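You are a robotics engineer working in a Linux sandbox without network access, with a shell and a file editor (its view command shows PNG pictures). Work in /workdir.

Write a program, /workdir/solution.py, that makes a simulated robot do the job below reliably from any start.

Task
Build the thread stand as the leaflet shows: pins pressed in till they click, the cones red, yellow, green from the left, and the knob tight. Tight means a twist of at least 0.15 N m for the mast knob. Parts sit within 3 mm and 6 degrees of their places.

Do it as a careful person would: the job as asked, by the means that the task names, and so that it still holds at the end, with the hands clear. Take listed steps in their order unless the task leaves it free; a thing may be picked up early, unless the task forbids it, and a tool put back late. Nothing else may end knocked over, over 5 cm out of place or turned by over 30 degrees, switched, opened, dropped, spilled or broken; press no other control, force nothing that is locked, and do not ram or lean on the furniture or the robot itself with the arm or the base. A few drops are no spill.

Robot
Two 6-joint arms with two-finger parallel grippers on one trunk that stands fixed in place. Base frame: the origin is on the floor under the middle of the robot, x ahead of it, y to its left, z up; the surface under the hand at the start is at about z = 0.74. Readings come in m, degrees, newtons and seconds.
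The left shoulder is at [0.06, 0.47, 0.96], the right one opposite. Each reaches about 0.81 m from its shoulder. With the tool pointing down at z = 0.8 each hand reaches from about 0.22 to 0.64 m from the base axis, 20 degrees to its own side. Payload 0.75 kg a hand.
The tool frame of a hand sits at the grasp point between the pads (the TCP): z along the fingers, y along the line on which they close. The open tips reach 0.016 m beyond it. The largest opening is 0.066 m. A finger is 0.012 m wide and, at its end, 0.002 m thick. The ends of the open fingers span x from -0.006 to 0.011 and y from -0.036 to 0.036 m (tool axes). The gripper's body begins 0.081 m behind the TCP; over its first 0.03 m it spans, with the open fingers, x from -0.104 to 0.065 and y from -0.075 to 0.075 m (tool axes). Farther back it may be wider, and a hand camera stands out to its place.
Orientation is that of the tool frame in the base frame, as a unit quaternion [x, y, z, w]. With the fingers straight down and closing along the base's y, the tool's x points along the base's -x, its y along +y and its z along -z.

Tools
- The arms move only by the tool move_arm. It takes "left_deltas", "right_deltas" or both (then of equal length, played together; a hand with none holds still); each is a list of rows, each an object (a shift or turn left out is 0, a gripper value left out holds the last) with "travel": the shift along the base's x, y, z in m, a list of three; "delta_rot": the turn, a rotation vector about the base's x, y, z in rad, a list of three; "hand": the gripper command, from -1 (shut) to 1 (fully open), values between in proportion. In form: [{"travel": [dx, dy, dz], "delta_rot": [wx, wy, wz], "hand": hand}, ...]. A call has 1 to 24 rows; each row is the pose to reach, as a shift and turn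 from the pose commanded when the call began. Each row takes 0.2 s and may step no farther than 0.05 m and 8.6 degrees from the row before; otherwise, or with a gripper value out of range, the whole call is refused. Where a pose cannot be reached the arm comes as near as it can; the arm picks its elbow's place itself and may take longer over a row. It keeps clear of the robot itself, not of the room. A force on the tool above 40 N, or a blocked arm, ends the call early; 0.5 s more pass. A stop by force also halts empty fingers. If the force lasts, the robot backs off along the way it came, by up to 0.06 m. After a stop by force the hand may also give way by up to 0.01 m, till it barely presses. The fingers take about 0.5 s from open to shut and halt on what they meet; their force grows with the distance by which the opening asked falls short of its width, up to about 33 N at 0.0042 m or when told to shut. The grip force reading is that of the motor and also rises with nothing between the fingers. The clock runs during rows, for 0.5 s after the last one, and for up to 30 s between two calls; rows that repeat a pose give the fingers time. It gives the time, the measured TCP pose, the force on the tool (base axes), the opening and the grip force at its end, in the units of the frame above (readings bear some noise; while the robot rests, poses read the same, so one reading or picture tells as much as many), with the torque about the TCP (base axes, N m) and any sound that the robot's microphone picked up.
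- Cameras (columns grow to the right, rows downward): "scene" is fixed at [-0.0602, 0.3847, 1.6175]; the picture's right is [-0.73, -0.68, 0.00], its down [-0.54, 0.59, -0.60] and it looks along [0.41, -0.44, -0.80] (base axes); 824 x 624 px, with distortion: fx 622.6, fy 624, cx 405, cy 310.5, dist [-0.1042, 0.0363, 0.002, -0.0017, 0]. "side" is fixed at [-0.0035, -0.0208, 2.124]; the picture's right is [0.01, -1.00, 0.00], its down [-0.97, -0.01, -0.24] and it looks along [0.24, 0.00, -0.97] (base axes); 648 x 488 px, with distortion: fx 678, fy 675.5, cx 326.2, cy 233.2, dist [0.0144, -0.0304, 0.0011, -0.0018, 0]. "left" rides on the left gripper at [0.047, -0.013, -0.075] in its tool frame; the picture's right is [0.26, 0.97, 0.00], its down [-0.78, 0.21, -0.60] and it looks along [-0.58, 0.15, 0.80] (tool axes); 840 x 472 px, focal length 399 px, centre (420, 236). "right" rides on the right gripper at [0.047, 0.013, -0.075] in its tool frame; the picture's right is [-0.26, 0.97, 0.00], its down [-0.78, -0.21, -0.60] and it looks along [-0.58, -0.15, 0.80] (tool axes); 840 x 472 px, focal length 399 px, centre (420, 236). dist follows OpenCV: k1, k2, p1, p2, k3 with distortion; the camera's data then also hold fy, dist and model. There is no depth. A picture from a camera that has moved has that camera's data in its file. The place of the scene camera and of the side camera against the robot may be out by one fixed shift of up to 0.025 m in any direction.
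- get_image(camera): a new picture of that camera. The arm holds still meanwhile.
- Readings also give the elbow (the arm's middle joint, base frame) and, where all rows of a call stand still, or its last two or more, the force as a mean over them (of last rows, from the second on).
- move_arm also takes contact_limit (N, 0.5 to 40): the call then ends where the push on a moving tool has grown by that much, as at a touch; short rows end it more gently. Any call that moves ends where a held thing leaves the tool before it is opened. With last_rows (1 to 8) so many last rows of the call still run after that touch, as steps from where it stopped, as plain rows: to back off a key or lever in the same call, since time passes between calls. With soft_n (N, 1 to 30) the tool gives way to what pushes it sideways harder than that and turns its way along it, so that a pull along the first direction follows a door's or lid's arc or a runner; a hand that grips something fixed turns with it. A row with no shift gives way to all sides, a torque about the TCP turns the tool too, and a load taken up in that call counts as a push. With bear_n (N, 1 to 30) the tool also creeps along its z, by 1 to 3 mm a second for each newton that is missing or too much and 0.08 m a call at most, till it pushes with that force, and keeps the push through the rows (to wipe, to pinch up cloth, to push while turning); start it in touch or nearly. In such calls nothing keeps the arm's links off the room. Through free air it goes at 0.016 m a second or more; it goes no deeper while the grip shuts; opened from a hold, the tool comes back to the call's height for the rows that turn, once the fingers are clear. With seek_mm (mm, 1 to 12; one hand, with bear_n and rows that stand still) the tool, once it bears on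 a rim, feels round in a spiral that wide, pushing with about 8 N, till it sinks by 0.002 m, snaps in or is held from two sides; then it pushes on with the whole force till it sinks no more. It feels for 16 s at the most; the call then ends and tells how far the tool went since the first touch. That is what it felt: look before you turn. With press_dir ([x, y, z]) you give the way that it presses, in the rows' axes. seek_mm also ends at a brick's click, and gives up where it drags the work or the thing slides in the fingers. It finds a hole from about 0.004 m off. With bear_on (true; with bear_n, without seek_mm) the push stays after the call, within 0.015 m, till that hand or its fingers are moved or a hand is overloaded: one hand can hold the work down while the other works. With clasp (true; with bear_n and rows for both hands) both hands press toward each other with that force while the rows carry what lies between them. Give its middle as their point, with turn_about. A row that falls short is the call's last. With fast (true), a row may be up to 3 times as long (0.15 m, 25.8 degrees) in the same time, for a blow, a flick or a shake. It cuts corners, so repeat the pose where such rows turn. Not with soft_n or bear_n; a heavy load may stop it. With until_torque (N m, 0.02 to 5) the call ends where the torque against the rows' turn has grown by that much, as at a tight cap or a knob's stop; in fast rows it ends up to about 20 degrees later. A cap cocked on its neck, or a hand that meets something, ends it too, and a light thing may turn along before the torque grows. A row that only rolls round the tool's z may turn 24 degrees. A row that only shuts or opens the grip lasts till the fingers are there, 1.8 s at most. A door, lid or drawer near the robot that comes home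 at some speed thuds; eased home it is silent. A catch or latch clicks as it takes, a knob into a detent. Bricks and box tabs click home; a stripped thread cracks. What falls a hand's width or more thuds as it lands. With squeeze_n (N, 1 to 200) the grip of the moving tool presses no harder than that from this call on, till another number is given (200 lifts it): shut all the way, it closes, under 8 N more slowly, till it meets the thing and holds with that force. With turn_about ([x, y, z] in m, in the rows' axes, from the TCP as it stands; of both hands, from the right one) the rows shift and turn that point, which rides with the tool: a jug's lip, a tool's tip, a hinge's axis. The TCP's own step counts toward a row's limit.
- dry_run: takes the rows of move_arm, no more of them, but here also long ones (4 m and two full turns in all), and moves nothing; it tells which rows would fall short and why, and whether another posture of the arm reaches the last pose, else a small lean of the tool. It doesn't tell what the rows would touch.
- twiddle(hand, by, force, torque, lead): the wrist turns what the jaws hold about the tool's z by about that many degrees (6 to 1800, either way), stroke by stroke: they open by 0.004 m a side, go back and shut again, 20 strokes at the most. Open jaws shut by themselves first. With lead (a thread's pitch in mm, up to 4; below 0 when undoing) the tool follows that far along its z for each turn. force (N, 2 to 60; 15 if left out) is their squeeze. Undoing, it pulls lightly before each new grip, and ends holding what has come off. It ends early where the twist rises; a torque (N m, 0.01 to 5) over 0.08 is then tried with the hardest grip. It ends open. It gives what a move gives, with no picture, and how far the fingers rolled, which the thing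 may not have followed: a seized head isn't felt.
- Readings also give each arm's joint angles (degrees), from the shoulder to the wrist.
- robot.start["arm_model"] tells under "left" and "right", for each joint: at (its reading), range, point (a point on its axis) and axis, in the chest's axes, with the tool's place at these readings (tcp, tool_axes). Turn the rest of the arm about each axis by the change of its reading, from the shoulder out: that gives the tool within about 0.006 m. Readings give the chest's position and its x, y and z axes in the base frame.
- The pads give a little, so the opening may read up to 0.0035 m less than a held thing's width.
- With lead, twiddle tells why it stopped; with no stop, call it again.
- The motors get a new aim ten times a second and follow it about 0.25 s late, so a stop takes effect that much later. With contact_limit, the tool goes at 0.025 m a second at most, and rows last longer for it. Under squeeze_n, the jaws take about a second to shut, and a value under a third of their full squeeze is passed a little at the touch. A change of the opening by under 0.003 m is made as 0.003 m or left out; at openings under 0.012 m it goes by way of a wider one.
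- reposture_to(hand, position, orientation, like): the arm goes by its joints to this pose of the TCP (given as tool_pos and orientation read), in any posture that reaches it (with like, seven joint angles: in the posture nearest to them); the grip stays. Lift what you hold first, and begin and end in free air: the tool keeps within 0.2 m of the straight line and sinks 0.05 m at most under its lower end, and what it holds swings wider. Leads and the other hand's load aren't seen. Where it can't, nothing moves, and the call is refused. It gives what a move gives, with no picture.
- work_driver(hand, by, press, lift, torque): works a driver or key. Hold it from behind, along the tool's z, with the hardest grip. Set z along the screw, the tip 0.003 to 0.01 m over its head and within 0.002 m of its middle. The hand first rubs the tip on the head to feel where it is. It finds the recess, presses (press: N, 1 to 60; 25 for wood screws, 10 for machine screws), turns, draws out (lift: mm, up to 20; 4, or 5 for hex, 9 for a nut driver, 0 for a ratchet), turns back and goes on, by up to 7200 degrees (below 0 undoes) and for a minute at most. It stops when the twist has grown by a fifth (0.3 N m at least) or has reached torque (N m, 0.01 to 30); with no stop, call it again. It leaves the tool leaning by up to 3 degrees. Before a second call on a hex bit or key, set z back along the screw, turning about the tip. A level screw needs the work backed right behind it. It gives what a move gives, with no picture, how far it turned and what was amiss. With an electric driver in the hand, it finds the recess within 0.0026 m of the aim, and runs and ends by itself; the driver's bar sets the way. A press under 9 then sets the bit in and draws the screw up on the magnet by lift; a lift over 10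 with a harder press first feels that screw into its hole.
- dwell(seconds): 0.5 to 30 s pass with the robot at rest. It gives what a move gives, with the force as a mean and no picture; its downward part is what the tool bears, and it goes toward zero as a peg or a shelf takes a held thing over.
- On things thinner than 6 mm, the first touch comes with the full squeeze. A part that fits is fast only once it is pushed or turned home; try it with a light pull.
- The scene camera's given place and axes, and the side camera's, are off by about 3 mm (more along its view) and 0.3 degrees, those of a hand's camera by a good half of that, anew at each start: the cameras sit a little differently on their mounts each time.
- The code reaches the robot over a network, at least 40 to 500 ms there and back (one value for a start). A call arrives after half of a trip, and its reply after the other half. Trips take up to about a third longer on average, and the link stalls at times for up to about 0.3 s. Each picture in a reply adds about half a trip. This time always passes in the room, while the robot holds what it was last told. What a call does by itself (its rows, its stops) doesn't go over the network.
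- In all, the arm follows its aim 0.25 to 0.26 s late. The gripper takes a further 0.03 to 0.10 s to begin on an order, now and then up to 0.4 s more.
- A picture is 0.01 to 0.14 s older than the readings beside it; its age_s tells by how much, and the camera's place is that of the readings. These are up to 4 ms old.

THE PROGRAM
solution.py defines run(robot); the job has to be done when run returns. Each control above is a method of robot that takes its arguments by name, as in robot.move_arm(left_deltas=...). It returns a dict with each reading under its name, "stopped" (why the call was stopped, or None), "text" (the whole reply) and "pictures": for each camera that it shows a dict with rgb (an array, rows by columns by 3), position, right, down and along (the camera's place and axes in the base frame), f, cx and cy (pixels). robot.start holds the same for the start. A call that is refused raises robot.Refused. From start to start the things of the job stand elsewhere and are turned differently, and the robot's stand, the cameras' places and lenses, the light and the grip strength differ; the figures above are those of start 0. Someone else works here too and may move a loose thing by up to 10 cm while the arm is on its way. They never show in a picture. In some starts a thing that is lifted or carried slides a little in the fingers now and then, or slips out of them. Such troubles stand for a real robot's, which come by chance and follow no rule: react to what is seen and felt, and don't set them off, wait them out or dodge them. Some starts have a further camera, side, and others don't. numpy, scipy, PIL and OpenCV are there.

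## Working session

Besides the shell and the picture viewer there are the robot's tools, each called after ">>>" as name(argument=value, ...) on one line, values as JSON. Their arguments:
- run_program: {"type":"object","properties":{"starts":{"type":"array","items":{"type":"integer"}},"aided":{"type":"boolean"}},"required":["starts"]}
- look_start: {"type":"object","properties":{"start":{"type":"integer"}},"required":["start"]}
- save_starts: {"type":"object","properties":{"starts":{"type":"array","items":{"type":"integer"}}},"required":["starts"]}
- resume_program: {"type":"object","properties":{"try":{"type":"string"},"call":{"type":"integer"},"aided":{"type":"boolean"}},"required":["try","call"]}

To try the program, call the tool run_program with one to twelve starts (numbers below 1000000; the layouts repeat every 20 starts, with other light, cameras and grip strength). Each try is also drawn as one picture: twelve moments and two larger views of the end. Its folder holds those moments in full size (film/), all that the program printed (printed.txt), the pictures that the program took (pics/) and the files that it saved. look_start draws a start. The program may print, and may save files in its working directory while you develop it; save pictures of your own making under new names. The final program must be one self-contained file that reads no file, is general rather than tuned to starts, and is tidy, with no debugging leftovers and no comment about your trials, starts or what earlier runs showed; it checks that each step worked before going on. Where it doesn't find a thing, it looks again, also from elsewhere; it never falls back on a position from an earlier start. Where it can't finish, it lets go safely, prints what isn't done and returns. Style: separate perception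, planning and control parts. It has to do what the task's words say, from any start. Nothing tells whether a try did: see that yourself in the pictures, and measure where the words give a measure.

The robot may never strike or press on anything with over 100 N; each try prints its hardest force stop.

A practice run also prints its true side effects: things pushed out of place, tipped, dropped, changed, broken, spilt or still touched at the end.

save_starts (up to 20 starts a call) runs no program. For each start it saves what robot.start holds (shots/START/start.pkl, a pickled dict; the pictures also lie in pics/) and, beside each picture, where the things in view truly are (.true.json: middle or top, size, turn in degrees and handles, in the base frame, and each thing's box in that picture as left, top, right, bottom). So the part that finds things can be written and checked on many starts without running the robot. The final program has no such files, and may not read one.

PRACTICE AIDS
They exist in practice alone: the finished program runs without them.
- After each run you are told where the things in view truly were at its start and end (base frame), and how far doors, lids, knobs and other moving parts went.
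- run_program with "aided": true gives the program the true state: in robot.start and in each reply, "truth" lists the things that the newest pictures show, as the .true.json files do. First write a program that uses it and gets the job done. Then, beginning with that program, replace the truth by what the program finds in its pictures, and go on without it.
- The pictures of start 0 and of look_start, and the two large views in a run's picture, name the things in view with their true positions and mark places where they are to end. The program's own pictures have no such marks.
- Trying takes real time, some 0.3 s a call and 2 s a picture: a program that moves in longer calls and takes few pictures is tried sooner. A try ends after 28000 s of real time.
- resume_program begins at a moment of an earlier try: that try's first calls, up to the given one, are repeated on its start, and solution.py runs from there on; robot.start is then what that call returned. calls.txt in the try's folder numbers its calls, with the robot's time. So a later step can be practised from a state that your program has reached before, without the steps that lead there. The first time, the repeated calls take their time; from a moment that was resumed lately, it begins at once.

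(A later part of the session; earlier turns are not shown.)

```bash
cd /workdir; cat src/20_perception.py src/30_calibration.py
```

```text
# ==================================================================================================
# Perception: pictures, and fitting shapes to their edges
# ==================================================================================================

# A set of sampled edges. Going outward over them, the named channel of the picture rises
# (sign 1), falls (-1) or just changes (0).
Trace = namedtuple("Trace", "edges channel sign")
Fit = namedtuple("Fit", "pose information found expected")

# Each colour is a list of soft limits (tone, value that rules it out, value that allows it). The
# tones are the logarithms of red over green, blue over green and brightness, less those of wood.
RED, BLUE, BRIGHT = range(3)
USUAL_WOOD = (0.1, -0.22, 5.2)
GREY = [(BLUE, 0.07, 0.17), (RED, -0.24, -0.17), (RED, 0.06, -0.01)]
COLOURS = {"grey": GREY,
           "white": GREY + [(BRIGHT, -0.1, 0.12)],
           "dark": [(BLUE, 0.0, 0.1), (RED, -0.28, -0.2), (RED, 0.15, 0.05), (BRIGHT, -0.3, -0.55)],
           "black": [(BRIGHT, -1.0, -1.5), (RED, 0.8, 0.6), (RED, -0.45, -0.3)],
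           "red": [(RED, 0.6, 0.85)],
           "green": [(RED, -0.35, -0.55), (BLUE, 0.05, -0.1)],
           "yellow": [(BLUE, -0.55, -0.8), (RED, 0.3, 0.2)],
           "orange": [(RED, 0.12, 0.22), (RED, 0.85, 0.7), (BLUE, -0.12, -0.28)]}


class View:
    """One picture and the pose of its camera, with a mask and solids that hide parts of the scene."""

    def __init__(self, picture):
        self.rgb = picture["rgb"].astype(np.float32)
        self.size = np.array(self.rgb.shape[1::-1])
        self.focal = np.array([picture["f"], picture.get("fy", picture["f"])])
        self.centre = np.array([picture["cx"], picture["cy"]]) - 0.5
        self.distortion = np.asarray(picture.get("dist", np.zeros(5)), float)
        axes = np.array([picture["right"], picture["down"], picture["along"]]).T
        self.read_pose = pose(picture["position"], Rotation.from_matrix(axes).as_matrix())
        self.pose = self.read_pose
        self.hidden = np.zeros(self.rgb.shape[:2], np.uint8)
        self.taken = np.zeros_like(self.hidden)           # the pixels of parts that have been recognised
        self.screens, self.arm_screens = [], []
        self.is_placed = False
        self.channels = {"colour": self.rgb}

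    @property
    def eye(self):
        return self.pose[:3, 3]

    def channel(self, name):
        """The picture as one quantity; the colour ratios do not depend on shading."""
        if name not in self.channels:
            r, g, b = cv2.split(cv2.GaussianBlur(self.rgb, (0, 0), 0.7) + 10)
            self.channels["light"] = 60 * np.log((r + g + b) / 3 + 10)
            self.channels["blue"] = 400 * np.clip((b - r) / (b + r), -0.2, 0.12)
        return self.channels[name]

    def likeness(self, colour):
        """How much each pixel is of a colour, from 0 to 1, judged against the board's wood."""
        if "tones" not in self.channels:
            r, g, b = cv2.split(np.log(cv2.GaussianBlur(self.rgb, (0, 0), 0.8) + 8))
            tones = np.dstack([r - g, b - g, (r + g + b) / 3])
            board = surface_points(box([-0.15, -0.39, MM], [0.16, 0.39, MM]), 10 * MM)
            board = board[(np.abs(board[:, :2]) > PLATE_HALF).any(1)]
            pixels = np.rint(self.project(board[self.sees(board)])).astype(int)
            wood = np.median(tones[pixels[:, 1], pixels[:, 0]], axis=0) if len(pixels) > 20 else USUAL_WOOD
            self.channels["tones"] = tones - np.float32(wood)
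        tones = self.channels["tones"]
        return np.prod([np.clip((tones[..., tone] - no) / (yes - no), 0, 1) for tone, no, yes in COLOURS[colour]], 0)

    def project(self, points):
        local = (np.asarray(points) - self.eye) @ self.pose[:3, :3]
        flat = local[..., :2] / np.maximum(local[..., 2:], 2 * MM)
        if self.distortion.any():
            k1, k2, p1, p2, k3 = self.distortion
            x, y = flat[..., 0], flat[..., 1]
            rr = np.minimum(x * x + y * y, 1.2)
            gain = 1 + rr * (k1 + rr * (k2 + rr * k3))
            flat = np.stack([x * gain + 2 * p1 * x * y + p2 * (rr + 2 * x * x),
                             y * gain + 2 * p2 * x * y + p1 * (rr + 2 * y * y)], -1)
        return flat * self.focal + self.centre

    def rays(self, pixels):
        flat = (np.asarray(pixels, float).reshape(-1, 1, 2) - self.centre) / self.focal
        flat = cv2.undistortPoints(flat, np.eye(3), self.distortion)[:, 0]
        return unit(np.c_[flat, np.ones(len(flat))] @ self.pose[:3, :3].T)

    def on_level(self, pixels, height):
        """Where the rays through some pixels meet a level plane."""
        rays = self.rays(pixels)
        return self.eye + rays * ((height - self.eye[2]) / np.minimum(rays[:, 2:], -1e-3))

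    def shows(self, pixels):
        """Which pixels lie inside the picture and are not masked."""
        inside = ((pixels > 2) & (pixels < self.size - 3)).all(-1)
        at = np.clip(np.rint(pixels), 0, self.size - 1).astype(int)
        return inside & (self.hidden[at[..., 1], at[..., 0]] == 0)

    def sees(self, points):
        """Which points are in the picture and in plain sight."""
        ahead = (points - self.eye) @ self.pose[:3, 2] > 10 * MM
        return ahead & self.shows(self.project(points)) & ~blocked(self.eye, points, self.screens)

    def sample(self, image, pixels):
        at = np.asarray(pixels, np.float32)
        return cv2.remap(image, at[..., 0], at[..., 1], cv2.INTER_LINEAR,
                         borderMode=cv2.BORDER_REPLICATE)

    def mask(self, mask, points, margin):
        """Marks in a mask the convex body spanned by some points."""
        ahead = points[(points - self.eye) @ self.pose[:3, 2] > 4 * MM]
        if len(ahead) >= 3:
            hull = cv2.convexHull(np.clip(self.project(ahead), -9000, 9000).astype(np.int32))
            cv2.fillConvexPoly(mask, hull, 1)
            cv2.polylines(mask, [hull], True, 1, 2 * margin)

    def normals(self, edges, t):
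        """The pixels of sampled edges at the pose t, and their outward normals in the picture."""
        at = self.project(carry(t, edges[:, :3]))
        along = unit(self.project(carry(t, edges[:, :3] + 1e-4 * edges[:, 3:6])) - at)
        outward = self.project(carry(t, edges[:, :3] + 1e-4 * edges[:, 6:])) - at
        normal = along[:, ::-1] * [1, -1]
        return at, normal * np.where((normal * outward).sum(1) < 0, -1, 1)[:, None]


def match_edges(view, trace, t, reach):
    """Looks across each sampled edge for the step in the picture that belongs to it.

    Returns the model points, pixels and normals of the matches, and how many were in sight.
    """
    edges = trace.edges[view.sees(carry(t, trace.edges[:, :3]))]
    if not len(edges):
        return np.empty((0, 3)), np.empty((0, 2)), np.empty((0, 2)), 0
    at, normal = view.normals(edges, t)
    offsets = np.arange(-reach - 1.5, reach + 1.6, 0.5)
    across = at[:, None] + offsets[:, None] * normal[:, None]
    along = (normal[:, ::-1] * [1, -1])[:, None]
    profile = sum(view.sample(view.channel(trace.channel), across + s * along) for s in (-1, 0, 1)) / 3
    step, offsets = profile[:, 4:] - profile[:, :-4], offsets[2:-2]
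    if step.ndim == 3:
        step = np.linalg.norm(step, axis=2) / 1.7
    else:
        step = step * trace.sign if trace.sign else np.abs(step)
    before, here, after = step[:, :-2], step[:, 1:-1], step[:, 2:]
    score = np.where((here >= before) & (here >= after) & (here > 5), here, 0)
    best = np.argmax(score * np.exp(-0.5 * (offsets[1:-1] / reach) ** 2), axis=1)
    pick = np.arange(len(at)), best
    bend = np.minimum(before[pick] - 2 * here[pick] + after[pick], -1e-6)
    pixels = at + normal * (offsets[best + 1] + 0.25 * (before[pick] - after[pick]) / bend)[:, None]
    good = (score[pick] > 0) & view.shows(pixels)
    return edges[good, :3], pixels[good], normal[good], len(edges)


def fit_shape(views, shape, guess, covariance, reaches, start=None):
    """Fits the pose of a rigid shape to one or more views, with a prior about `guess`.

    shape(eye) lists the traces seen from a point in the shape's own frame. The edges are
    looked for within each of the `reaches` (pixels) in turn.
    """
    t = guess if start is None else start
    prior = np.linalg.inv(covariance)
    for reach in reaches:
        matches = [(view, match_edges(view, trace, t, reach)) for view in views
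                   for trace in shape(carry(inverse(t), view.eye))]
        scale = max(reach / 3, 0.8)
        for _ in range(4):
            misses, slopes = [np.empty(0)], [np.empty((0, 6))]
            for view, (points, pixels, normals, _) in matches:
                points = carry(t, points)
                at = view.project(points)
                slope = np.stack([((view.project(points + 1e-5 * axis) - at) * normals).sum(1) / 1e-5
                                  for axis in (X, Y, Z)], 1)
                misses.append(((at - pixels) * normals).sum(1))
                slopes.append(np.hstack([slope, np.cross(points - t[:3, 3], slope)]))
            miss, slope = np.concatenate(misses), np.vstack(slopes)
            weight = 1 / (1 + (miss / scale) ** 2) ** 2 / scale ** 2
            information = slope.T @ (slope * weight[:, None])
            t = nudged(t, -np.linalg.solve(information + prior,
                                           slope.T @ (weight * miss) + prior @ gap(t, guess)))
    return Fit(t, information, int((np.abs(miss) < 1.2).sum()), sum(m[3] for _, m in matches))


def best_shift(view, traces, poses, span, stride=2):
    """Slides a shape's outline over the picture, at each of some poses, to where it fits best.

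    Returns the best of the poses, the shift in pixels and the mean edge strength there.
    """
    gradients = {}
    for name in {trace.channel for trace in traces}:
        smooth = cv2.GaussianBlur(view.channel(name), (0, 0), stride)
        gradient = np.stack([cv2.Sobel(smooth, cv2.CV_32F, 1, 0), cv2.Sobel(smooth, cv2.CV_32F, 0, 1)], -1)
        gradient *= ((view.hidden == 0) / (np.linalg.norm(gradient, axis=2) + 20))[..., None]
        gradients[name] = np.pad(gradient, ((1, 1), (1, 1), (0, 0)))
    steps = np.arange(-span, span + 1, stride)
    shifts = np.stack(np.meshgrid(steps, steps), -1).reshape(-1, 2)
    results = []
    for t in poses:
        score, count = np.zeros(len(shifts)), 1
        for trace in traces:
            at, normal = view.normals(trace.edges, t)
            near = ((at > -span) & (at < view.size + span)).all(1)
            cell = np.clip(np.rint(at[near]).astype(int) + shifts[:, None] + 1, 0, view.size + 1)
            rise = (gradients[trace.channel][cell[..., 1], cell[..., 0]] * normal[near]).sum(2)
            score += (rise * trace.sign if trace.sign else np.abs(rise)).sum(1)
            count += view.shows(at).sum()
        results.append((score.max(), t, shifts[score.argmax()], count))
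    score, t, shift, count = max(results, key=lambda result: result[0])
    return t, shift, score / count


# ---- the fingers, and the landmarks that place a camera -------------------------------------------

def finger_shape(opening, channel):
    edges = [line(*finger_points(edge, sign, opening), outward, count) for sign in (1, -1)
             for edge, outward, count in zip(FINGER_EDGES, (-sign * Y, -sign * Y, Z), (16, 6, 14))]
    return lambda eye: [Trace(np.vstack(edges), channel, int(channel == "light"))]


def find_mount(view, side, opening):
    """The true pose of a hand's camera in the tool frame, from the fingers in its picture."""
    view.pose = camera_mount(side)
    to_tool = lever(-view.eye)
    covariance = to_tool @ spread(1.2, 0.17) @ to_tool.T
    traces = finger_shape(opening, "light")(view.eye)
    _, shift, _ = best_shift(view, traces, [pose()], 24)
    sideways = view.pose[:3, :2] @ (shift / view.focal) * norm(TIP - view.eye)
    rough = fit_shape([view], finger_shape(opening, "light"), pose(), covariance, (8, 5, 3), pose(sideways))
    fit = fit_shape([view], finger_shape(opening, "colour"), pose(), covariance, (2, 2), rough.pose)
    if fit.found < 0.6 * fit.expected:
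        return Fit(view.pose, np.linalg.inv(spread(1.2, 0.17)), 0, fit.expected)
    return fit._replace(pose=inverse(fit.pose) @ view.pose,
                        information=to_tool.T @ (fit.information / 4 + np.linalg.inv(covariance)) @ to_tool)


def hide_fingers(view, tool, opening, margin=7):
    for sign in (1, -1):
        for hull in FINGER_HULLS:
            view.mask(view.hidden, carry(tool, finger_points(hull, sign, opening)), margin)


def find_plate(view):
    """Roughly where the stand seems to be in a picture: a blue rectangle with wood around it."""
    cell = 4 * MM
    x, y = np.meshgrid(np.arange(-0.35, 0.35, cell), np.arange(-0.45, 0.45, cell))
    ground = np.stack([x, y, np.full_like(x, PLATE_TOP)], -1)
    pixels = view.project(ground)
    seen = view.shows(pixels)
    blue = view.sample(view.channel("blue"), pixels)
    if seen.mean() < 0.1:
        return None
    blue = np.float32(np.tanh((blue - np.mean(np.percentile(blue[seen], [10, 90]))) / 15) * seen)
    around = np.stack(np.meshgrid(*[np.arange(-48, 49) * cell] * 2), -1)
    results = []
    for yaw in np.radians(np.arange(-24, 25, 4)):
        beyond = (np.abs(around @ turn(Z * yaw)[:2, :2]) - PLATE_HALF).max(-1)
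        inside, border = beyond < 0, (beyond > 8 * MM) & (beyond < 40 * MM)
        score = cv2.filter2D(blue, -1, np.float32(inside / inside.sum() - border / border.sum()),
                             borderType=cv2.BORDER_CONSTANT)
        results.append((score.max(), ground.reshape(-1, 3)[score.argmax()], yaw))
    score, place, yaw = max(results, key=lambda result: result[0])
    return pose(place - PLATE_TOP * Z, turn(Z * yaw)) if score > 0.7 else None


def board_rim(eye):
    rim = np.vstack(rectangle(BOARD_MIDDLE, BOARD_HALF, 14 * MM))
    behind_leaflet = (rim[:, 6] > 0.5) & (np.abs(rim[:, 1]) < 0.24)
    return rim[(facing(rim, eye) < 0) & ~behind_leaflet]


def rough_landmarks(eye, near_level=None):
    """The outlines of the blue plate on the wooden board, and of the board on the table.

    The plate's colour may end at the top or at the foot of a wall that faces the camera, so those
    edges are taken at `near_level`, or left out.
    """
    plate = np.vstack(rectangle(PLATE_TOP * Z, PLATE_HALF, 8 * MM))
    near = facing(plate, eye) > 0.05
    if near_level is None:
        plate = plate[~near]
    else:
        plate[near, 2] = near_level
    holes = np.vstack([ring(hole, HOLE_RADIUS, 8) for hole in HOLES])
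    return [Trace(plate, "blue", -1), Trace(np.vstack([board_rim(eye), holes]), "blue", 1)]


def fine_landmarks(eye):
    """The sharp edges of the plate, its holes and its socket, and the rim of the board."""
    plate = np.vstack(rectangle(PLATE_TOP * Z, PLATE_HALF, 7 * MM))
    side = facing(plate, eye)
    edges = [plate[(side < 0) | (side > 0.12)], board_rim(eye)]
    edges += [ring(hole, HOLE_RADIUS, 10) for hole in HOLES]
    edges += rectangle(SOCKET, SOCKET_OUTER, 5 * MM) + rectangle(SOCKET, SOCKET_INNER, 5 * MM)
    return [Trace(np.vstack(edges), "colour", 0)]


def find_camera(view, covariance):
    """Fits a camera's pose to the landmarks, given the covariance of its present pose.

    The fit's information matrix is that of a twist of the camera.
    """
    predicted = view.pose
    to_origin = lever(-view.eye)
    prior = to_origin @ covariance @ to_origin.T
    sigma = np.sqrt(np.diag(covariance))
    doubt = view.focal[0] * (sigma[3:].max() + sigma[:3].max() / max(view.eye[2], 0.1))
    seen = find_plate(view) if doubt > 12 else None
    fits = []
    for reaches, level in (((), None), ((12, 8, 5), None), ((24, 16, 10, 5), PLATE_TOP), ((24, 16, 10, 5), 0.0)):
        rough = pose() if seen is None else seen
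        if reaches:
            rough = fit_shape([view], lambda eye: rough_landmarks(eye, level), pose(), prior, reaches, rough).pose
        fits.append(fit_shape([view], fine_landmarks, pose(), prior, (6, 4, 2.5, 2), rough))
        if fits[-1].found > 0.9 * fits[-1].expected:
            break
    best = max(fits, key=lambda fit: fit.found)
    # A much weaker prior leaves the picture's own word, which is what the calibration needs.
    fit = fit_shape([view], fine_landmarks, best.pose, 100 * prior, (2,))
    return fit._replace(pose=inverse(fit.pose) @ predicted,
                        information=to_origin.T @ fit.information @ to_origin)


# ---- the parts ------------------------------------------------------------------------------------

def part_shape(kind):
    def shape(eye):
        edges = np.vstack(kind.edges(eye))
        hidden = blocked(eye, edges[:, :3], kind.solids, -2.6 * MM if kind.solids[0].is_round else -0.4 * MM)
        return [Trace(edges[~hidden], "colour", 0)]
    return shape


def fit_part(views, kind, guess, covariance, reaches=(9, 6, 4, 2.5, 2)):
    """Fits a part's pose near a guess; the turn of a round part about its axis is left alone."""
    if not kind.repeat:
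        free = np.eye(6)
        free[3:, 3:] -= 0.999 * np.outer(guess[:3, 2], guess[:3, 2])
        covariance = free @ covariance @ free
    return fit_shape(views, part_shape(kind), guess, covariance, reaches)


def spot(views, kind, stance, count):
    """The likeliest places for a part to rest, by the colours on level cuts through it."""
    cell = 2 * MM
    x, y = np.meshgrid(np.arange(-0.19, 0.23, cell), np.arange(-0.44, 0.44, cell))
    solids = placed(kind.solids, stance.pose)
    steps = int(np.linalg.norm(np.vstack([surface_points(s, 0.05) for s in solids])[:, :2], axis=1).max() / cell) + 8
    around = np.stack(np.meshgrid(*[np.arange(-steps, steps + 1) * cell] * 2, [0.0]), -1).reshape(-1, 3)
    oblong = kind is GUIDE or 0.1 < lean(stance.pose) < 3
    yaws = np.radians(np.arange(0, 360 if oblong else 1, 5))
    scores = np.zeros((len(yaws), *x.shape), np.float32)
    for height, colour, bordered in stance.cuts:
        level = np.stack([x, y, np.full_like(x, height * MM)], -1)
        total, weight = np.zeros(x.shape, np.float32), np.full(x.shape, 0.2, np.float32)
        for view in views:
            pixels = view.project(level)
            seen = view.shows(pixels) & (view.sample(view.taken, pixels) == 0)
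            seen = seen * np.minimum(0.3 / np.linalg.norm(level - view.eye, axis=2), 1.2) ** 3
            total += view.sample(view.likeness(colour), pixels) * seen
            weight += seen
        cut = [s for s in solids if distances(s.pose[None, :3, 3] * [1, 1, 0] + height * MM * Z, [s])[0] < 0]
        for score, yaw in zip(scores, yaws):
            beyond = distances(around @ turn(Z * yaw) + height * MM * Z, cut).reshape(2 * steps + 1, -1)
            inside, border = beyond < 0, (beyond > 4 * MM) & (beyond < 14 * MM)
            score += cv2.filter2D(total / weight, -1, np.float32(inside / inside.sum() - bordered * border / border.sum()),
                                  borderType=cv2.BORDER_CONSTANT) / len(stance.cuts)
    on_board = (np.abs(np.dstack([x, y]) - BOARD_MIDDLE[:2]) < BOARD_HALF).all(2)
    best, turns = scores.max(0) * on_board, yaws[scores.argmax(0)]
    places = []
    while len(places) < count and best.max() > 0.2:
        at = np.unravel_index(best.argmax(), best.shape)
        places.append(pose([x[at], y[at], 0], turn(Z * turns[at])))
        best[np.hypot(x - x[at], y - y[at]) < 12 * MM] = 0
    return places


def match(fit):
    """How well a fit is borne out: the share of its edges that were found, less for few edges."""
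    return fit.found / (fit.expected + 12)


def fit_resting(views, kind, guess, shift=5):
    """Fits a part that rests on something level, trying the turns that its colours cannot tell."""
    guesses = [guess]
    if kind is HOLDER:
        guesses = [guess @ pose(rotation=turn(Z * angle)) for angle in np.radians([0, 15, 30])]
    elif kind is MAST and lean(guess) > 1:
        guesses.append(swung(guess, carry(guess, MAST_LENGTH / 2 * Z), Z * np.pi))
    return max((fit_part(views, kind, t, spread([shift, shift, 0.4], [0.3, 0.3, 6])) for t in guesses), key=match)


# ==================================================================================================
# Arm model and calibration
# ==================================================================================================

JOINTS = [0, 1, 3, 4, 5, 6]               # the robot lists a seventh joint that does not move
SIDES = {"left": 1, "right": -1}


class Chain:
    """The kinematics of one arm in the robot's base frame; at zero angles it points straight up."""

    def __init__(self, start, name):
        model = start["arm_model"][name]
        chest = np.array(start["chest position"])
        self.points = np.array(model["point"])[JOINTS] + chest
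        self.axes = unit(np.array(model["axis"])[JOINTS])
        self.tool = pose(model["tcp"] + chest,
                         Rotation.from_matrix(np.transpose(model["tool_axes"])).as_matrix())
        tool, axes, points = self.frames(-np.radians(model["at"])[JOINTS])
        points[:, 1], points[3:, 0] = points[0, 1], points[2, 0]          # takes out the rounding
        self.axes, self.points = np.round(axes), points
        self.tool = pose([*points[5, :2], tool[2, 3]], np.round(tool[:3, :3]))

    def frames(self, q):
        """The tool's pose, and each joint's axis and a point on it."""
        rotation, shift = np.eye(3), np.zeros(3)
        axes, points = np.empty((6, 3)), np.empty((6, 3))
        for i in range(6):
            axes[i], points[i] = rotation @ self.axes[i], rotation @ self.points[i] + shift
            rotation = rotation @ turn(self.axes[i] * q[i])
            shift = points[i] - rotation @ self.points[i]
        return pose(shift, rotation) @ self.tool, axes, points

    def forward(self, q):
        return self.frames(q)[0]

    def slope(self, q, point=(0, 0, 0)):
        """The twist of a point on the tool for a unit turn of each joint, in columns."""
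        tool, axes, points = self.frames(q)
        return np.hstack([np.cross(axes, carry(tool, point) - points), axes]).T

    def solve(self, target):
        """The joint angles for a tool pose, with the elbow up and the wrist bent down, or None."""
        shoulder, elbow, wrist = self.points[[1, 2, 4]]
        moved = target @ inverse(self.tool)
        reach = carry(moved, wrist) - shoulder
        upper, fore = norm(elbow - shoulder), norm(wrist - elbow)
        cosine = (reach @ reach - upper ** 2 - fore ** 2) / (2 * upper * fore)
        if abs(cosine) >= 1:
            return None
        bend, crook = np.arccos(cosine), np.arctan2(*(elbow - shoulder)[[0, 2]])
        bearing = np.arctan2(reach[1], reach[0])
        pitch = np.arctan2(norm(reach[:2]), reach[2]) - np.arctan2(fore * np.sin(bend), upper + fore * cosine)
        r = turn(-Y * (pitch + bend)) @ turn(-Z * bearing) @ moved[:3, :3]
        q = [bearing, pitch - crook, bend + crook, np.arctan2(r[1, 2], r[0, 2]),
             np.arccos(np.clip(r[2, 2], -1, 1)), np.arctan2(r[2, 1], -r[2, 0])]
        return q * np.sign(self.axes.sum(1))

    def weight_torques(self, q):
        """Roughly the torque of the arm's own weight about each joint, in N m."""
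        tool, axes, points = self.frames(q)
        masses = [(8, 1, (points[1] + points[2]) / 2), (6, 2, (points[2] + points[4]) / 2),
                  (9, 5, carry(tool, [-0.015, 0, -0.11]))]
        return sum(np.cross(at - points, -weight * Z) * (np.arange(6) <= joint)[:, None] * axes
                   for weight, joint, at in masses).sum(1)


Sighting = namedtuple("Sighting", "name q torques read seen information")


class Calibration:
    """Learns from the hand cameras how the arms' readings relate to true poses in the stand frame.

    The unknowns are a twist of the stand and, for each arm, its joints' offsets, their give under
    the arm's weight, a twist of its foot and one of its camera's mount.
    """

    ARM_SPREAD = np.r_[np.full(6, 2.5 * DEG), np.full(6, 0.1 * DEG), np.full(3, 2 * MM), np.full(3, 0.1 * DEG)]
    SLOP = spread(0.3, 0.06)              # what the model leaves unexplained at any one pose

    def __init__(self, chains, mounts, stand):
        self.chains, self.first_mounts, self.first_stand = chains, mounts, stand
        self.slots = {name: slice(6 + 24 * i, 30 + 24 * i) for i, name in enumerate(SIDES)}
        self.prior = block_diag(np.linalg.inv(spread([20, 20, 2], [0.1, 0.1, 2])),
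                                *[block_diag(np.diag(self.ARM_SPREAD ** -2), mounts[name].information)
                                  for name in SIDES])
        self.state = np.zeros(len(self.prior))
        self.covariance = np.linalg.inv(self.prior)
        self.sightings = []

    def frame(self, name):
        """Takes an arm's own coordinates to the stand frame."""
        foot = self.chains[name].points[0]
        twist = self.state[self.slots[name]][12:18]
        return inverse(nudged(self.first_stand, self.state[:6])) @ shifted(swung(pose(), foot, twist[3:]), twist[:3])

    def mount(self, name):
        """The pose of a hand's camera in its tool frame."""
        return nudged(self.first_mounts[name].pose, self.state[self.slots[name]][18:])

    def bend(self, name, torques):
        """How far the true joint angles lie from the read ones."""
        arm = self.state[self.slots[name]]
        return arm[:6] + arm[6:12] * torques

    def predict(self, name, q, read, torques):
        """The true pose of a hand's camera from the tool's read pose, and its slope by the unknowns."""
        chain, frame = self.chains[name], self.frame(name)
        tool, axes, points = chain.frames(q + self.bend(name, torques))
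        tool = frame @ tool @ inverse(chain.forward(q)) @ read
        camera = tool @ self.mount(name)
        axes, points = axes @ frame[:3, :3].T, carry(frame, points)
        joints = np.hstack([np.cross(axes, camera[:3, 3] - points), axes]).T
        slope = np.zeros((6, len(self.state)))
        slope[:, :6] = -lever(camera[:3, 3])
        slope[:, self.slots[name]] = np.hstack([joints, joints * torques, lever(camera[:3, 3] - points[0]),
                                                np.kron(np.eye(2), tool[:3, :3])])
        return camera, slope

    def camera(self, name, q, view=None):
        """The expected pose of a hand's camera, at a posture or for a picture, and its covariance."""
        chain = self.chains[name]
        read = chain.forward(q) if view is None else view.read_pose @ inverse(camera_mount(SIDES[name]))
        camera, slope = self.predict(name, q, read, chain.weight_torques(q))
        return camera, slope @ self.covariance @ slope.T + self.SLOP

    def add(self, name, q, view, fit):
        """Takes in a measured camera pose and solves anew for all the unknowns."""
        information = np.linalg.inv(np.linalg.inv(fit.information + 1e-3 * np.eye(6)) + self.SLOP)
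        self.sightings.append(Sighting(name, q, self.chains[name].weight_torques(q),
                                       view.read_pose @ inverse(camera_mount(SIDES[name])), fit.pose, information))
        for _ in range(3 if len(self.sightings) < 16 else 1):
            normal, pull = self.prior, -self.prior @ self.state
            for s in self.sightings:
                camera, slope = self.predict(s.name, s.q, s.read, s.torques)
                miss = gap(s.seen, camera)
                trust = 1 if s is self.sightings[-1] else 1 / (1 + miss @ s.information @ miss / 40)
                normal = normal + trust * slope.T @ s.information @ slope
                pull = pull + trust * slope.T @ s.information @ miss
            self.covariance = np.linalg.inv(normal)
            self.state = self.state + self.covariance @ pull
```

```bash
cd /workdir; cat src/40_planning.py src/70_job.py
```

```text
# ==================================================================================================
# Planning: postures, clear paths and places to look from
# ==================================================================================================

DOWN = np.diag([-1.0, 1.0, -1.0])


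def attitude(bearing, tilt):
    """The tool's rotation with the fingers leaning by `tilt` from straight down toward `bearing`."""
    return turn(Z * bearing) @ turn(-Y * tilt) @ DOWN


def tool_at(point, rotation, tool_point):
    """The tool pose that brings a point of the tool frame to a point in the room."""
    return pose(point - rotation @ tool_point, rotation)


def clearance(points, solids):
    return distances(points, solids).min()


class Arm:
    """An arm as the planner knows it: read joint angles against true poses in the stand frame."""

    LOWEST = np.radians([-120, -80, 37, -110, 15, -168])
    HIGHEST = np.radians([120, 65, 150, 110, 120, 168])

    def __init__(self, name, calibration):
        self.name, self.calibration, self.chain = name, calibration, calibration.chains[name]

    @property
    def shoulder(self):
        return carry(self.calibration.frame(self.name), self.chain.points[1])

    @property
    def mount(self):
        return self.calibration.mount(self.name)

    def bend(self, q):
        return self.calibration.bend(self.name, self.chain.weight_torques(q))

    def tool(self, q):
        return self.calibration.frame(self.name) @ self.chain.forward(q + self.bend(q))

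    def joints(self, tool, slack=0.0):
        """The joint angles for a tool pose, or None if they lie outside the working range."""
        q = self.chain.solve(inverse(self.calibration.frame(self.name)) @ tool)
        if q is None or (q < self.LOWEST - 0.2).any() or (q > self.HIGHEST + 0.2).any():
            return None
        q = q - self.bend(q)
        return q if ((q > self.LOWEST - slack) & (q < self.HIGHEST + slack)).all() else None

    def strain(self, q):
        """Grows from 0 toward 1 for each joint that nears the end of its working range."""
        room = np.minimum(q - self.LOWEST, self.HIGHEST - q) / np.radians([10, 10, 14, 50, 25, 40])
        return (np.maximum(1 - room, 0) ** 2).sum()

    def outward(self, point):
        """The bearing from the shoulder to a point."""
        return np.arctan2(*(point - self.shoulder)[1::-1])


def straight_path(arm, start, goal, pivot=(0, 0, 0)):
    """Joint angles that take a point of the tool along a straight line, or None."""
    start, goal = start @ pose(pivot), goal @ pose(pivot)
    twist = gap(goal, start)
    count = int(2 + norm(twist[:3]) / (8 * MM) + norm(twist[3:]) / (4 * DEG))
    path = [arm.joints(nudged(start, part * twist) @ inverse(pose(pivot)), 5 * DEG)
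            for part in np.linspace(0, 1, count)]
    return None if any(q is None for q in path) else np.array(path)


def clear_path(arm, start, goal, points, solids, margin=14 * MM):
    """Joint angles that take the points of a hand from one posture to another past the solids.

    The arm lifts and draws in on the way as far as it has to. Near the two ends the path may be
    as tight as they are themselves.
    """
    def room(q):
        return clearance(carry(arm.tool(q), points), solids)

    parts = np.linspace(0, 1, 25)
    ease = np.clip(np.minimum(parts, 1 - parts) / 0.2, 0, 1)
    allowed = np.where(parts < 0.5, min(room(start), margin), min(room(goal), margin)) - 2 * MM
    allowed = allowed + ease * (margin - allowed)
    for lift, draw in np.radians([(0, 0), (4, 0), (8, 0), (14, 0), (22, 0), (22, 25), (32, 0), (32, 30), (45, 30)]):
        along = np.clip((parts - 0.12) / 0.76, 0, 1) if lift else parts
        detour = np.array([0, -lift - draw, draw, 0, lift, 0])
        path = np.clip(start + np.outer(along, goal - start) + np.outer(ease, detour),
                       arm.LOWEST - 6 * DEG, arm.HIGHEST + 6 * DEG)
        if all(room(q) > least for q, least in zip(path[1:-1], allowed[1:-1])):
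            return path
    return None


Vantage = namedtuple("Vantage", "q tool eye")


def vantages(arm, point, distance, points, solids, tilts=(-30, -15, 0, 15, 30, 45)):
    """Clear postures from which the hand's camera sees a point between the open fingers."""
    camera = arm.mount[:3, 3]
    sight = camera + distance * unit(TIP - camera)
    found = []
    for bearing in arm.outward(point) + np.radians(np.arange(-120, 121, 20)):
        for tilt in np.radians(tilts):
            tool = tool_at(point, attitude(bearing, tilt), sight)
            q = arm.joints(tool)
            if q is not None and clearance(carry(tool, points), solids) > 20 * MM:
                found.append(Vantage(q, tool, carry(tool, camera)))
    return found


# ---- grasps ---------------------------------------------------------------------------------------

PINCH = np.array([3.5, 0, 13]) * MM       # the middle of the patch with which the fingers hold
LIFT = 28 * MM                            # by which a part is first raised straight up

# `tool` is the tool's pose in the part's frame, `width` the part's where it is held, `opening`
# that of the fingers on their way to it, and `cost` grows as the grasp gets less sure.
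Grasp = namedtuple("Grasp", "tool width opening cost")
Posture = namedtuple("Posture", "cost tool")
Transfer = namedtuple("Transfer", "cost hand part grasp pick place")


def grasps(kind):
    """The ways to hold a part, the surest first."""
    def family(points, bearing, tilts, width, room, best_tilt=0):
        return [Grasp(tool_at(np.array(point) * MM, attitude(bearing, tilt * DEG), PINCH), width * MM,
                      (width + room) * MM, 0.15 * i + ((abs(tilt) - best_tilt) / 25) ** 2)
                for i, point in enumerate(points) for tilt in tilts]

    leaning = [0, 8, -8, 15, -15, 22, -22, 30, -30, 38, -38]
    options = {"pin": lambda: family([(0, 0, 38), (0, 0, 52), (0, 0, 68)], 0, leaning, 12, 14),
               "holder": lambda: family([(0, 0, 15)], 0, leaning, 33, 18),
               "cone": lambda: family([(0, 0, 78)], 0, leaning, 43, 20),
               "mast": lambda: family([(0, 0, 150), (0, 0, 165), (0, 0, 135)], 0, [45, 55, 65, 75, -45, -55, -65], 14, 14, 50),
               "thread guide": lambda: [grasp for sign in (1, -1) for way in (1, -1) for grasp in family(
                   [(0, sign * y, 4.5) for y in (24, 42, 60)], way * np.pi / 2, leaning, 24, 14)],
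               "knob": lambda: family([(0, 0, 9)], 0, leaning[:7], 29, 16)}[kind.name]()
    return sorted(options, key=lambda grasp: grasp.cost)


def turns(repeat):
    return [pose(rotation=turn(Z * angle)) for angle in np.arange(0, 2 * np.pi - 1e-6, repeat or 15 * DEG)]


def backed(tool, distance=65 * MM):
    return tool @ pose(-distance * Z)


def best_posture(arm, tools, lift, opening, solids):
    """Of some tool poses, the one that the arm reaches best; it must also be free to rise from it
    by `lift`, and to back away from it."""
    reached = []
    for tool in tools:
        ends = [tool, shifted(tool, lift * Z), backed(tool)]
        joints = list(takewhile(lambda q: q is not None, map(arm.joints, ends)))
        if len(joints) == len(ends):
            reached.append((max(map(arm.strain, joints)) + 0.04 * abs(joints[0][5]), ends))
    points, best = gripper_points(opening), None
    low, high = [s for s in solids if is_low(s)], [s for s in solids if not is_low(s)]
    for strain, (tool, *ends) in sorted(reached, key=lambda option: option[0]):
        if best is not None and strain > best.cost:
            break
        sweep = np.vstack([carry(tool, points)] + [carry(nudged(tool, gap(end, tool) * part), points)
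                                                   for end in ends for part in (0.33, 0.66, 1)])
        room = clearance(sweep, high)
        cost = strain + 1.5 * max(1 - room / (12 * MM), 0) ** 2
        if room > 3 * MM and (best is None or cost < best.cost) and clearance(sweep, low) > 0.5 * MM:
            best = Posture(cost, tool)
    return best


def plan_transfer(hand, part, goals, rise, solids, limit=np.inf):
    """The best way for a hand to take a part to one of some poses, lowering it onto that by `rise`."""
    best = None
    for grasp in grasps(part.kind):
        limit = limit if best is None else best.cost
        if grasp.cost >= limit:
            break
        place = best_posture(hand.arm, [goal @ grasp.tool for goal in goals], rise, grasp.opening, solids)
        if place is not None and grasp.cost + place.cost < limit:
            pick = best_posture(hand.arm, [part.pose @ t @ grasp.tool for t in turns(part.kind.repeat)],
                                LIFT, grasp.opening, solids)
            if pick is not None and grasp.cost + place.cost + pick.cost < limit:
                best = Transfer(grasp.cost + place.cost + pick.cost, hand, part, grasp, pick.tool, place.tool)
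    return best


def is_low(solid):
    """Whether a solid is the bench, the plate or a rest, on which the fingers may close in."""
    return lean(solid.pose) < 0.1 and solid.pose[2, 3] + solid.half[2] < PLATE_TOP + MM and solid.half[:2].min() > 18 * MM and not solid.is_round


# ==================================================================================================
# The workplace: where things are, kept up to date by looking
# ==================================================================================================

class Part:
    def __init__(self, kind, colour):
        self.kind, self.colour = kind, colour
        self.name = f"{colour} {kind.name}" if kind is CONE else kind.name
        self.pose = None                  # until it has been found
        self.is_fitted = False

    @property
    def place(self):
        return self.pose[:3, 3]

    @property
    def solids(self):
        return [] if self.pose is None else placed(self.kind.solids, self.pose)


class Workplace:
    """Both hands, and what has been learnt about the arms and the things on the board."""

    REST = np.radians([15, -25, 105, 0, 95, 15])
    UNSURVEYED = [box([-0.3, -0.5, 0], [0.3, 0.5, 0.12])]

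    def __init__(self, robot):
        self.link = Link(robot)
        chains = {name: Chain(robot.start, name) for name in SIDES}
        mounts = {name: find_mount(View(robot.start["pictures"][name]), side, robot.start[f"{name}_width"])
                  for name, side in SIDES.items()}
        self.calibration = Calibration(chains, mounts, pose([0.4, 0, BOARD_HEIGHT]))
        self.hands = [Hand(self.link, Arm(name, self.calibration)) for name in SIDES]
        self.parts = ([Part(CONE, colour) for colour in ("red", "yellow", "green")]
                      + [Part(GUIDE, "orange"), Part(MAST, "grey")] + [Part(HOLDER, "white") for _ in HOLES]
                      + [Part(KNOB, "dark")] + [Part(PIN, "grey") for _ in HOLES])
        self.supports = []

    def other(self, hand):
        return next(other for other in self.hands if other is not hand)

    def fixtures(self):
        return FIXTURES + placed([PLATFORM], self.calibration.frame("left"))

    def things(self, without=None):
        """The solids of all that is on the board or in a hand."""
        for hand in self.hands:
            if hand.load:
                hand.load.pose = hand.tool @ hand.hold
        return self.fixtures() + self.supports + [s for part in self.parts if part is not without for s in part.solids]

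    def obstacles(self, hand):
        other = self.other(hand)
        unsure = self.UNSURVEYED if any(part.pose is None for part in self.parts) else []
        return self.things(hand.load) + unsure + gripper_solids(other.tool, other.opening)

    def travel(self, hand, q):
        hand.move(clear_path(hand.arm, hand.q, q, hand.points(), self.obstacles(hand)), (28 if hand.load else 42) * MM)

    def rest(self, hand):
        if np.abs(hand.q - self.REST).max() > 8 * DEG:
            self.travel(hand, self.REST)

    # ---- pictures ----

    def snap(self, hand):
        """A picture from a hand, with the camera's expected pose and that pose's covariance."""
        view, other = View(self.link.picture(hand.name)), self.other(hand)
        view.pose, covariance = self.calibration.camera(hand.name, hand.q, view)
        hide_fingers(view, view.pose @ inverse(hand.arm.mount), hand.opening)
        hide_fingers(view, other.tool, other.opening, 3)
        view.arm_screens = [box(*corners, other.tool) for corners in GRIPPER_BOXES]
        return view, covariance

    def look(self, hand):
        """A picture from a hand; it refines the calibration if it shows enough of the landmarks."""
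        view, covariance = self.snap(hand)
        view.screens = view.arm_screens + [s._replace(half=s.half + 2 * MM) for s in self.things()[len(FIXTURES):]]
        fit = find_camera(view, covariance)
        view.is_placed = fit.found > max(0.7 * fit.expected, 30)
        if view.is_placed:
            self.calibration.add(hand.name, hand.q, view, fit)
            view.pose = self.calibration.camera(hand.name, hand.q, view)[0]
        return view

    def screened(self, views, part):
        """Some views, set up so that all but one part hides what lies behind it."""
        for view in views:
            view.screens = view.arm_screens + [s._replace(half=s.half - 0.5 * MM * is_low(s)) for s in self.things(part)]
        return views

    def vantages(self, hand, point, distance, **options):
        return vantages(hand.arm, point, distance, hand.points(), self.obstacles(hand), **options)

    # ---- the first look round ----

    def find_stand(self):
        """Looks over the bench from high up till the base plate shows, and tells which hand saw it."""
        for y in (0.05, -0.1, 0.2):
            for hand in self.hands:
                self.rest(self.other(hand))
                choice = self.vantages(hand, np.array([0, y * SIDES[hand.name], 0]), 0.33, tilts=(0, 15))
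                self.travel(hand, min(choice, key=lambda v: hand.arm.strain(v.q) + norm(v.q[3:6:2]) / 4).q)
                stand = find_plate(self.snap(hand)[0])
                if stand is not None:
                    self.calibration.first_stand = self.calibration.first_stand @ stand
                    return hand
        raise Setback("the base plate is nowhere to be seen")

    def calibrate(self, hand):
        """Looks at the plate from the postures that teach most about the arm's errors."""
        self.rest(self.other(hand))
        choice = [v for distance in (0.24, 0.31) for v in self.vantages(hand, PLATE_TOP * Z, distance)]
        good = 0

        def merit(v):
            doubt = np.linalg.slogdet(self.calibration.camera(hand.name, v.q)[1])[1] if good else -2 * norm(v.q[3:6:2])
            return doubt - 2 * hand.arm.strain(v.q) - norm(v.q - hand.q) / 2

        for _ in range(14):
            best = max(choice, key=merit)
            choice = [v for v in choice if v is not best]
            self.travel(hand, best.q)
            good += self.look(hand).is_placed
            if good == 5:
                return
        raise Setback(f"the {hand.name} camera cannot make out the base plate")

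    def sweep(self, hand, aims, swing):
        """Pictures of some places on the board, taken by turns from a little left and right."""
        self.rest(self.other(hand))
        views = []
        for i, aim in enumerate(aims):
            bearing = hand.arm.outward(aim) + swing * (-1) ** i
            choice = self.vantages(hand, aim, 0.29, tilts=(-15, 0, 15, 30))
            if choice:
                best = min(choice, key=lambda v: hand.arm.strain(v.q) + abs(wrapped(heading(v.tool @ pose(rotation=DOWN)) - bearing))
                           + 2 * lean(v.tool @ pose(rotation=DOWN)))
                self.travel(hand, best.q)
                views.append(self.look(hand))
        return views

    def identify(self, views, part):
        """The fit and stance of a part among the things in some views that are not accounted for."""
        others = [s for other in self.parts if other is not part for s in other.solids]
        best = None
        for stance in stances(part.kind, part.colour):
            for place in spot(views, part.kind, stance, 6):
                fit = fit_resting(self.screened(views, part), part.kind, place @ stance.pose)
                free = clearance(carry(fit.pose, surface_points(part.kind.solids[0], 10 * MM)), others) > -2 * MM
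                if free and match(fit) > (match(best[0]) if best else 0.5):
                    best = fit, stance
                    if match(fit) > 0.7:
                        return best
        return best

    def recognise(self, views):
        """Finds in some views the parts whose places are not known."""
        for part in sorted(self.parts, key=lambda part: part.pose is None):
            found = self.identify(views, part) if part.pose is None else None
            if found:
                fit, stance = found
                part.pose = fit.pose
                self.supports += placed(stance.supports, fit.pose @ inverse(stance.pose))
            for view in views:
                for solid in part.solids:
                    view.mask(view.taken, surface_points(solid, 50 * MM), 2)

    def survey(self):
        """Looks over the board, from other sides again if need be, till all parts have been found."""
        for swing in np.radians([20, -45, 70]):
            views = []
            for hand in self.hands:
                side = SIDES[hand.name]
                views += self.sweep(hand, [np.array([x, side * y, 0.02]) for x, y in
                                           ((-0.07, 0.19), (0.08, 0.2), (0.08, 0.33), (-0.07, 0.32))], side * swing)
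            self.recognise(views)
            missing = [part.name for part in self.parts if part.pose is None]
            if not missing:
                return
        raise Setback(f"not found: {', '.join(missing)}")

    def begin(self):
        first = self.find_stand()
        self.calibrate(first)
        self.calibrate(self.other(first))
        self.survey()
```

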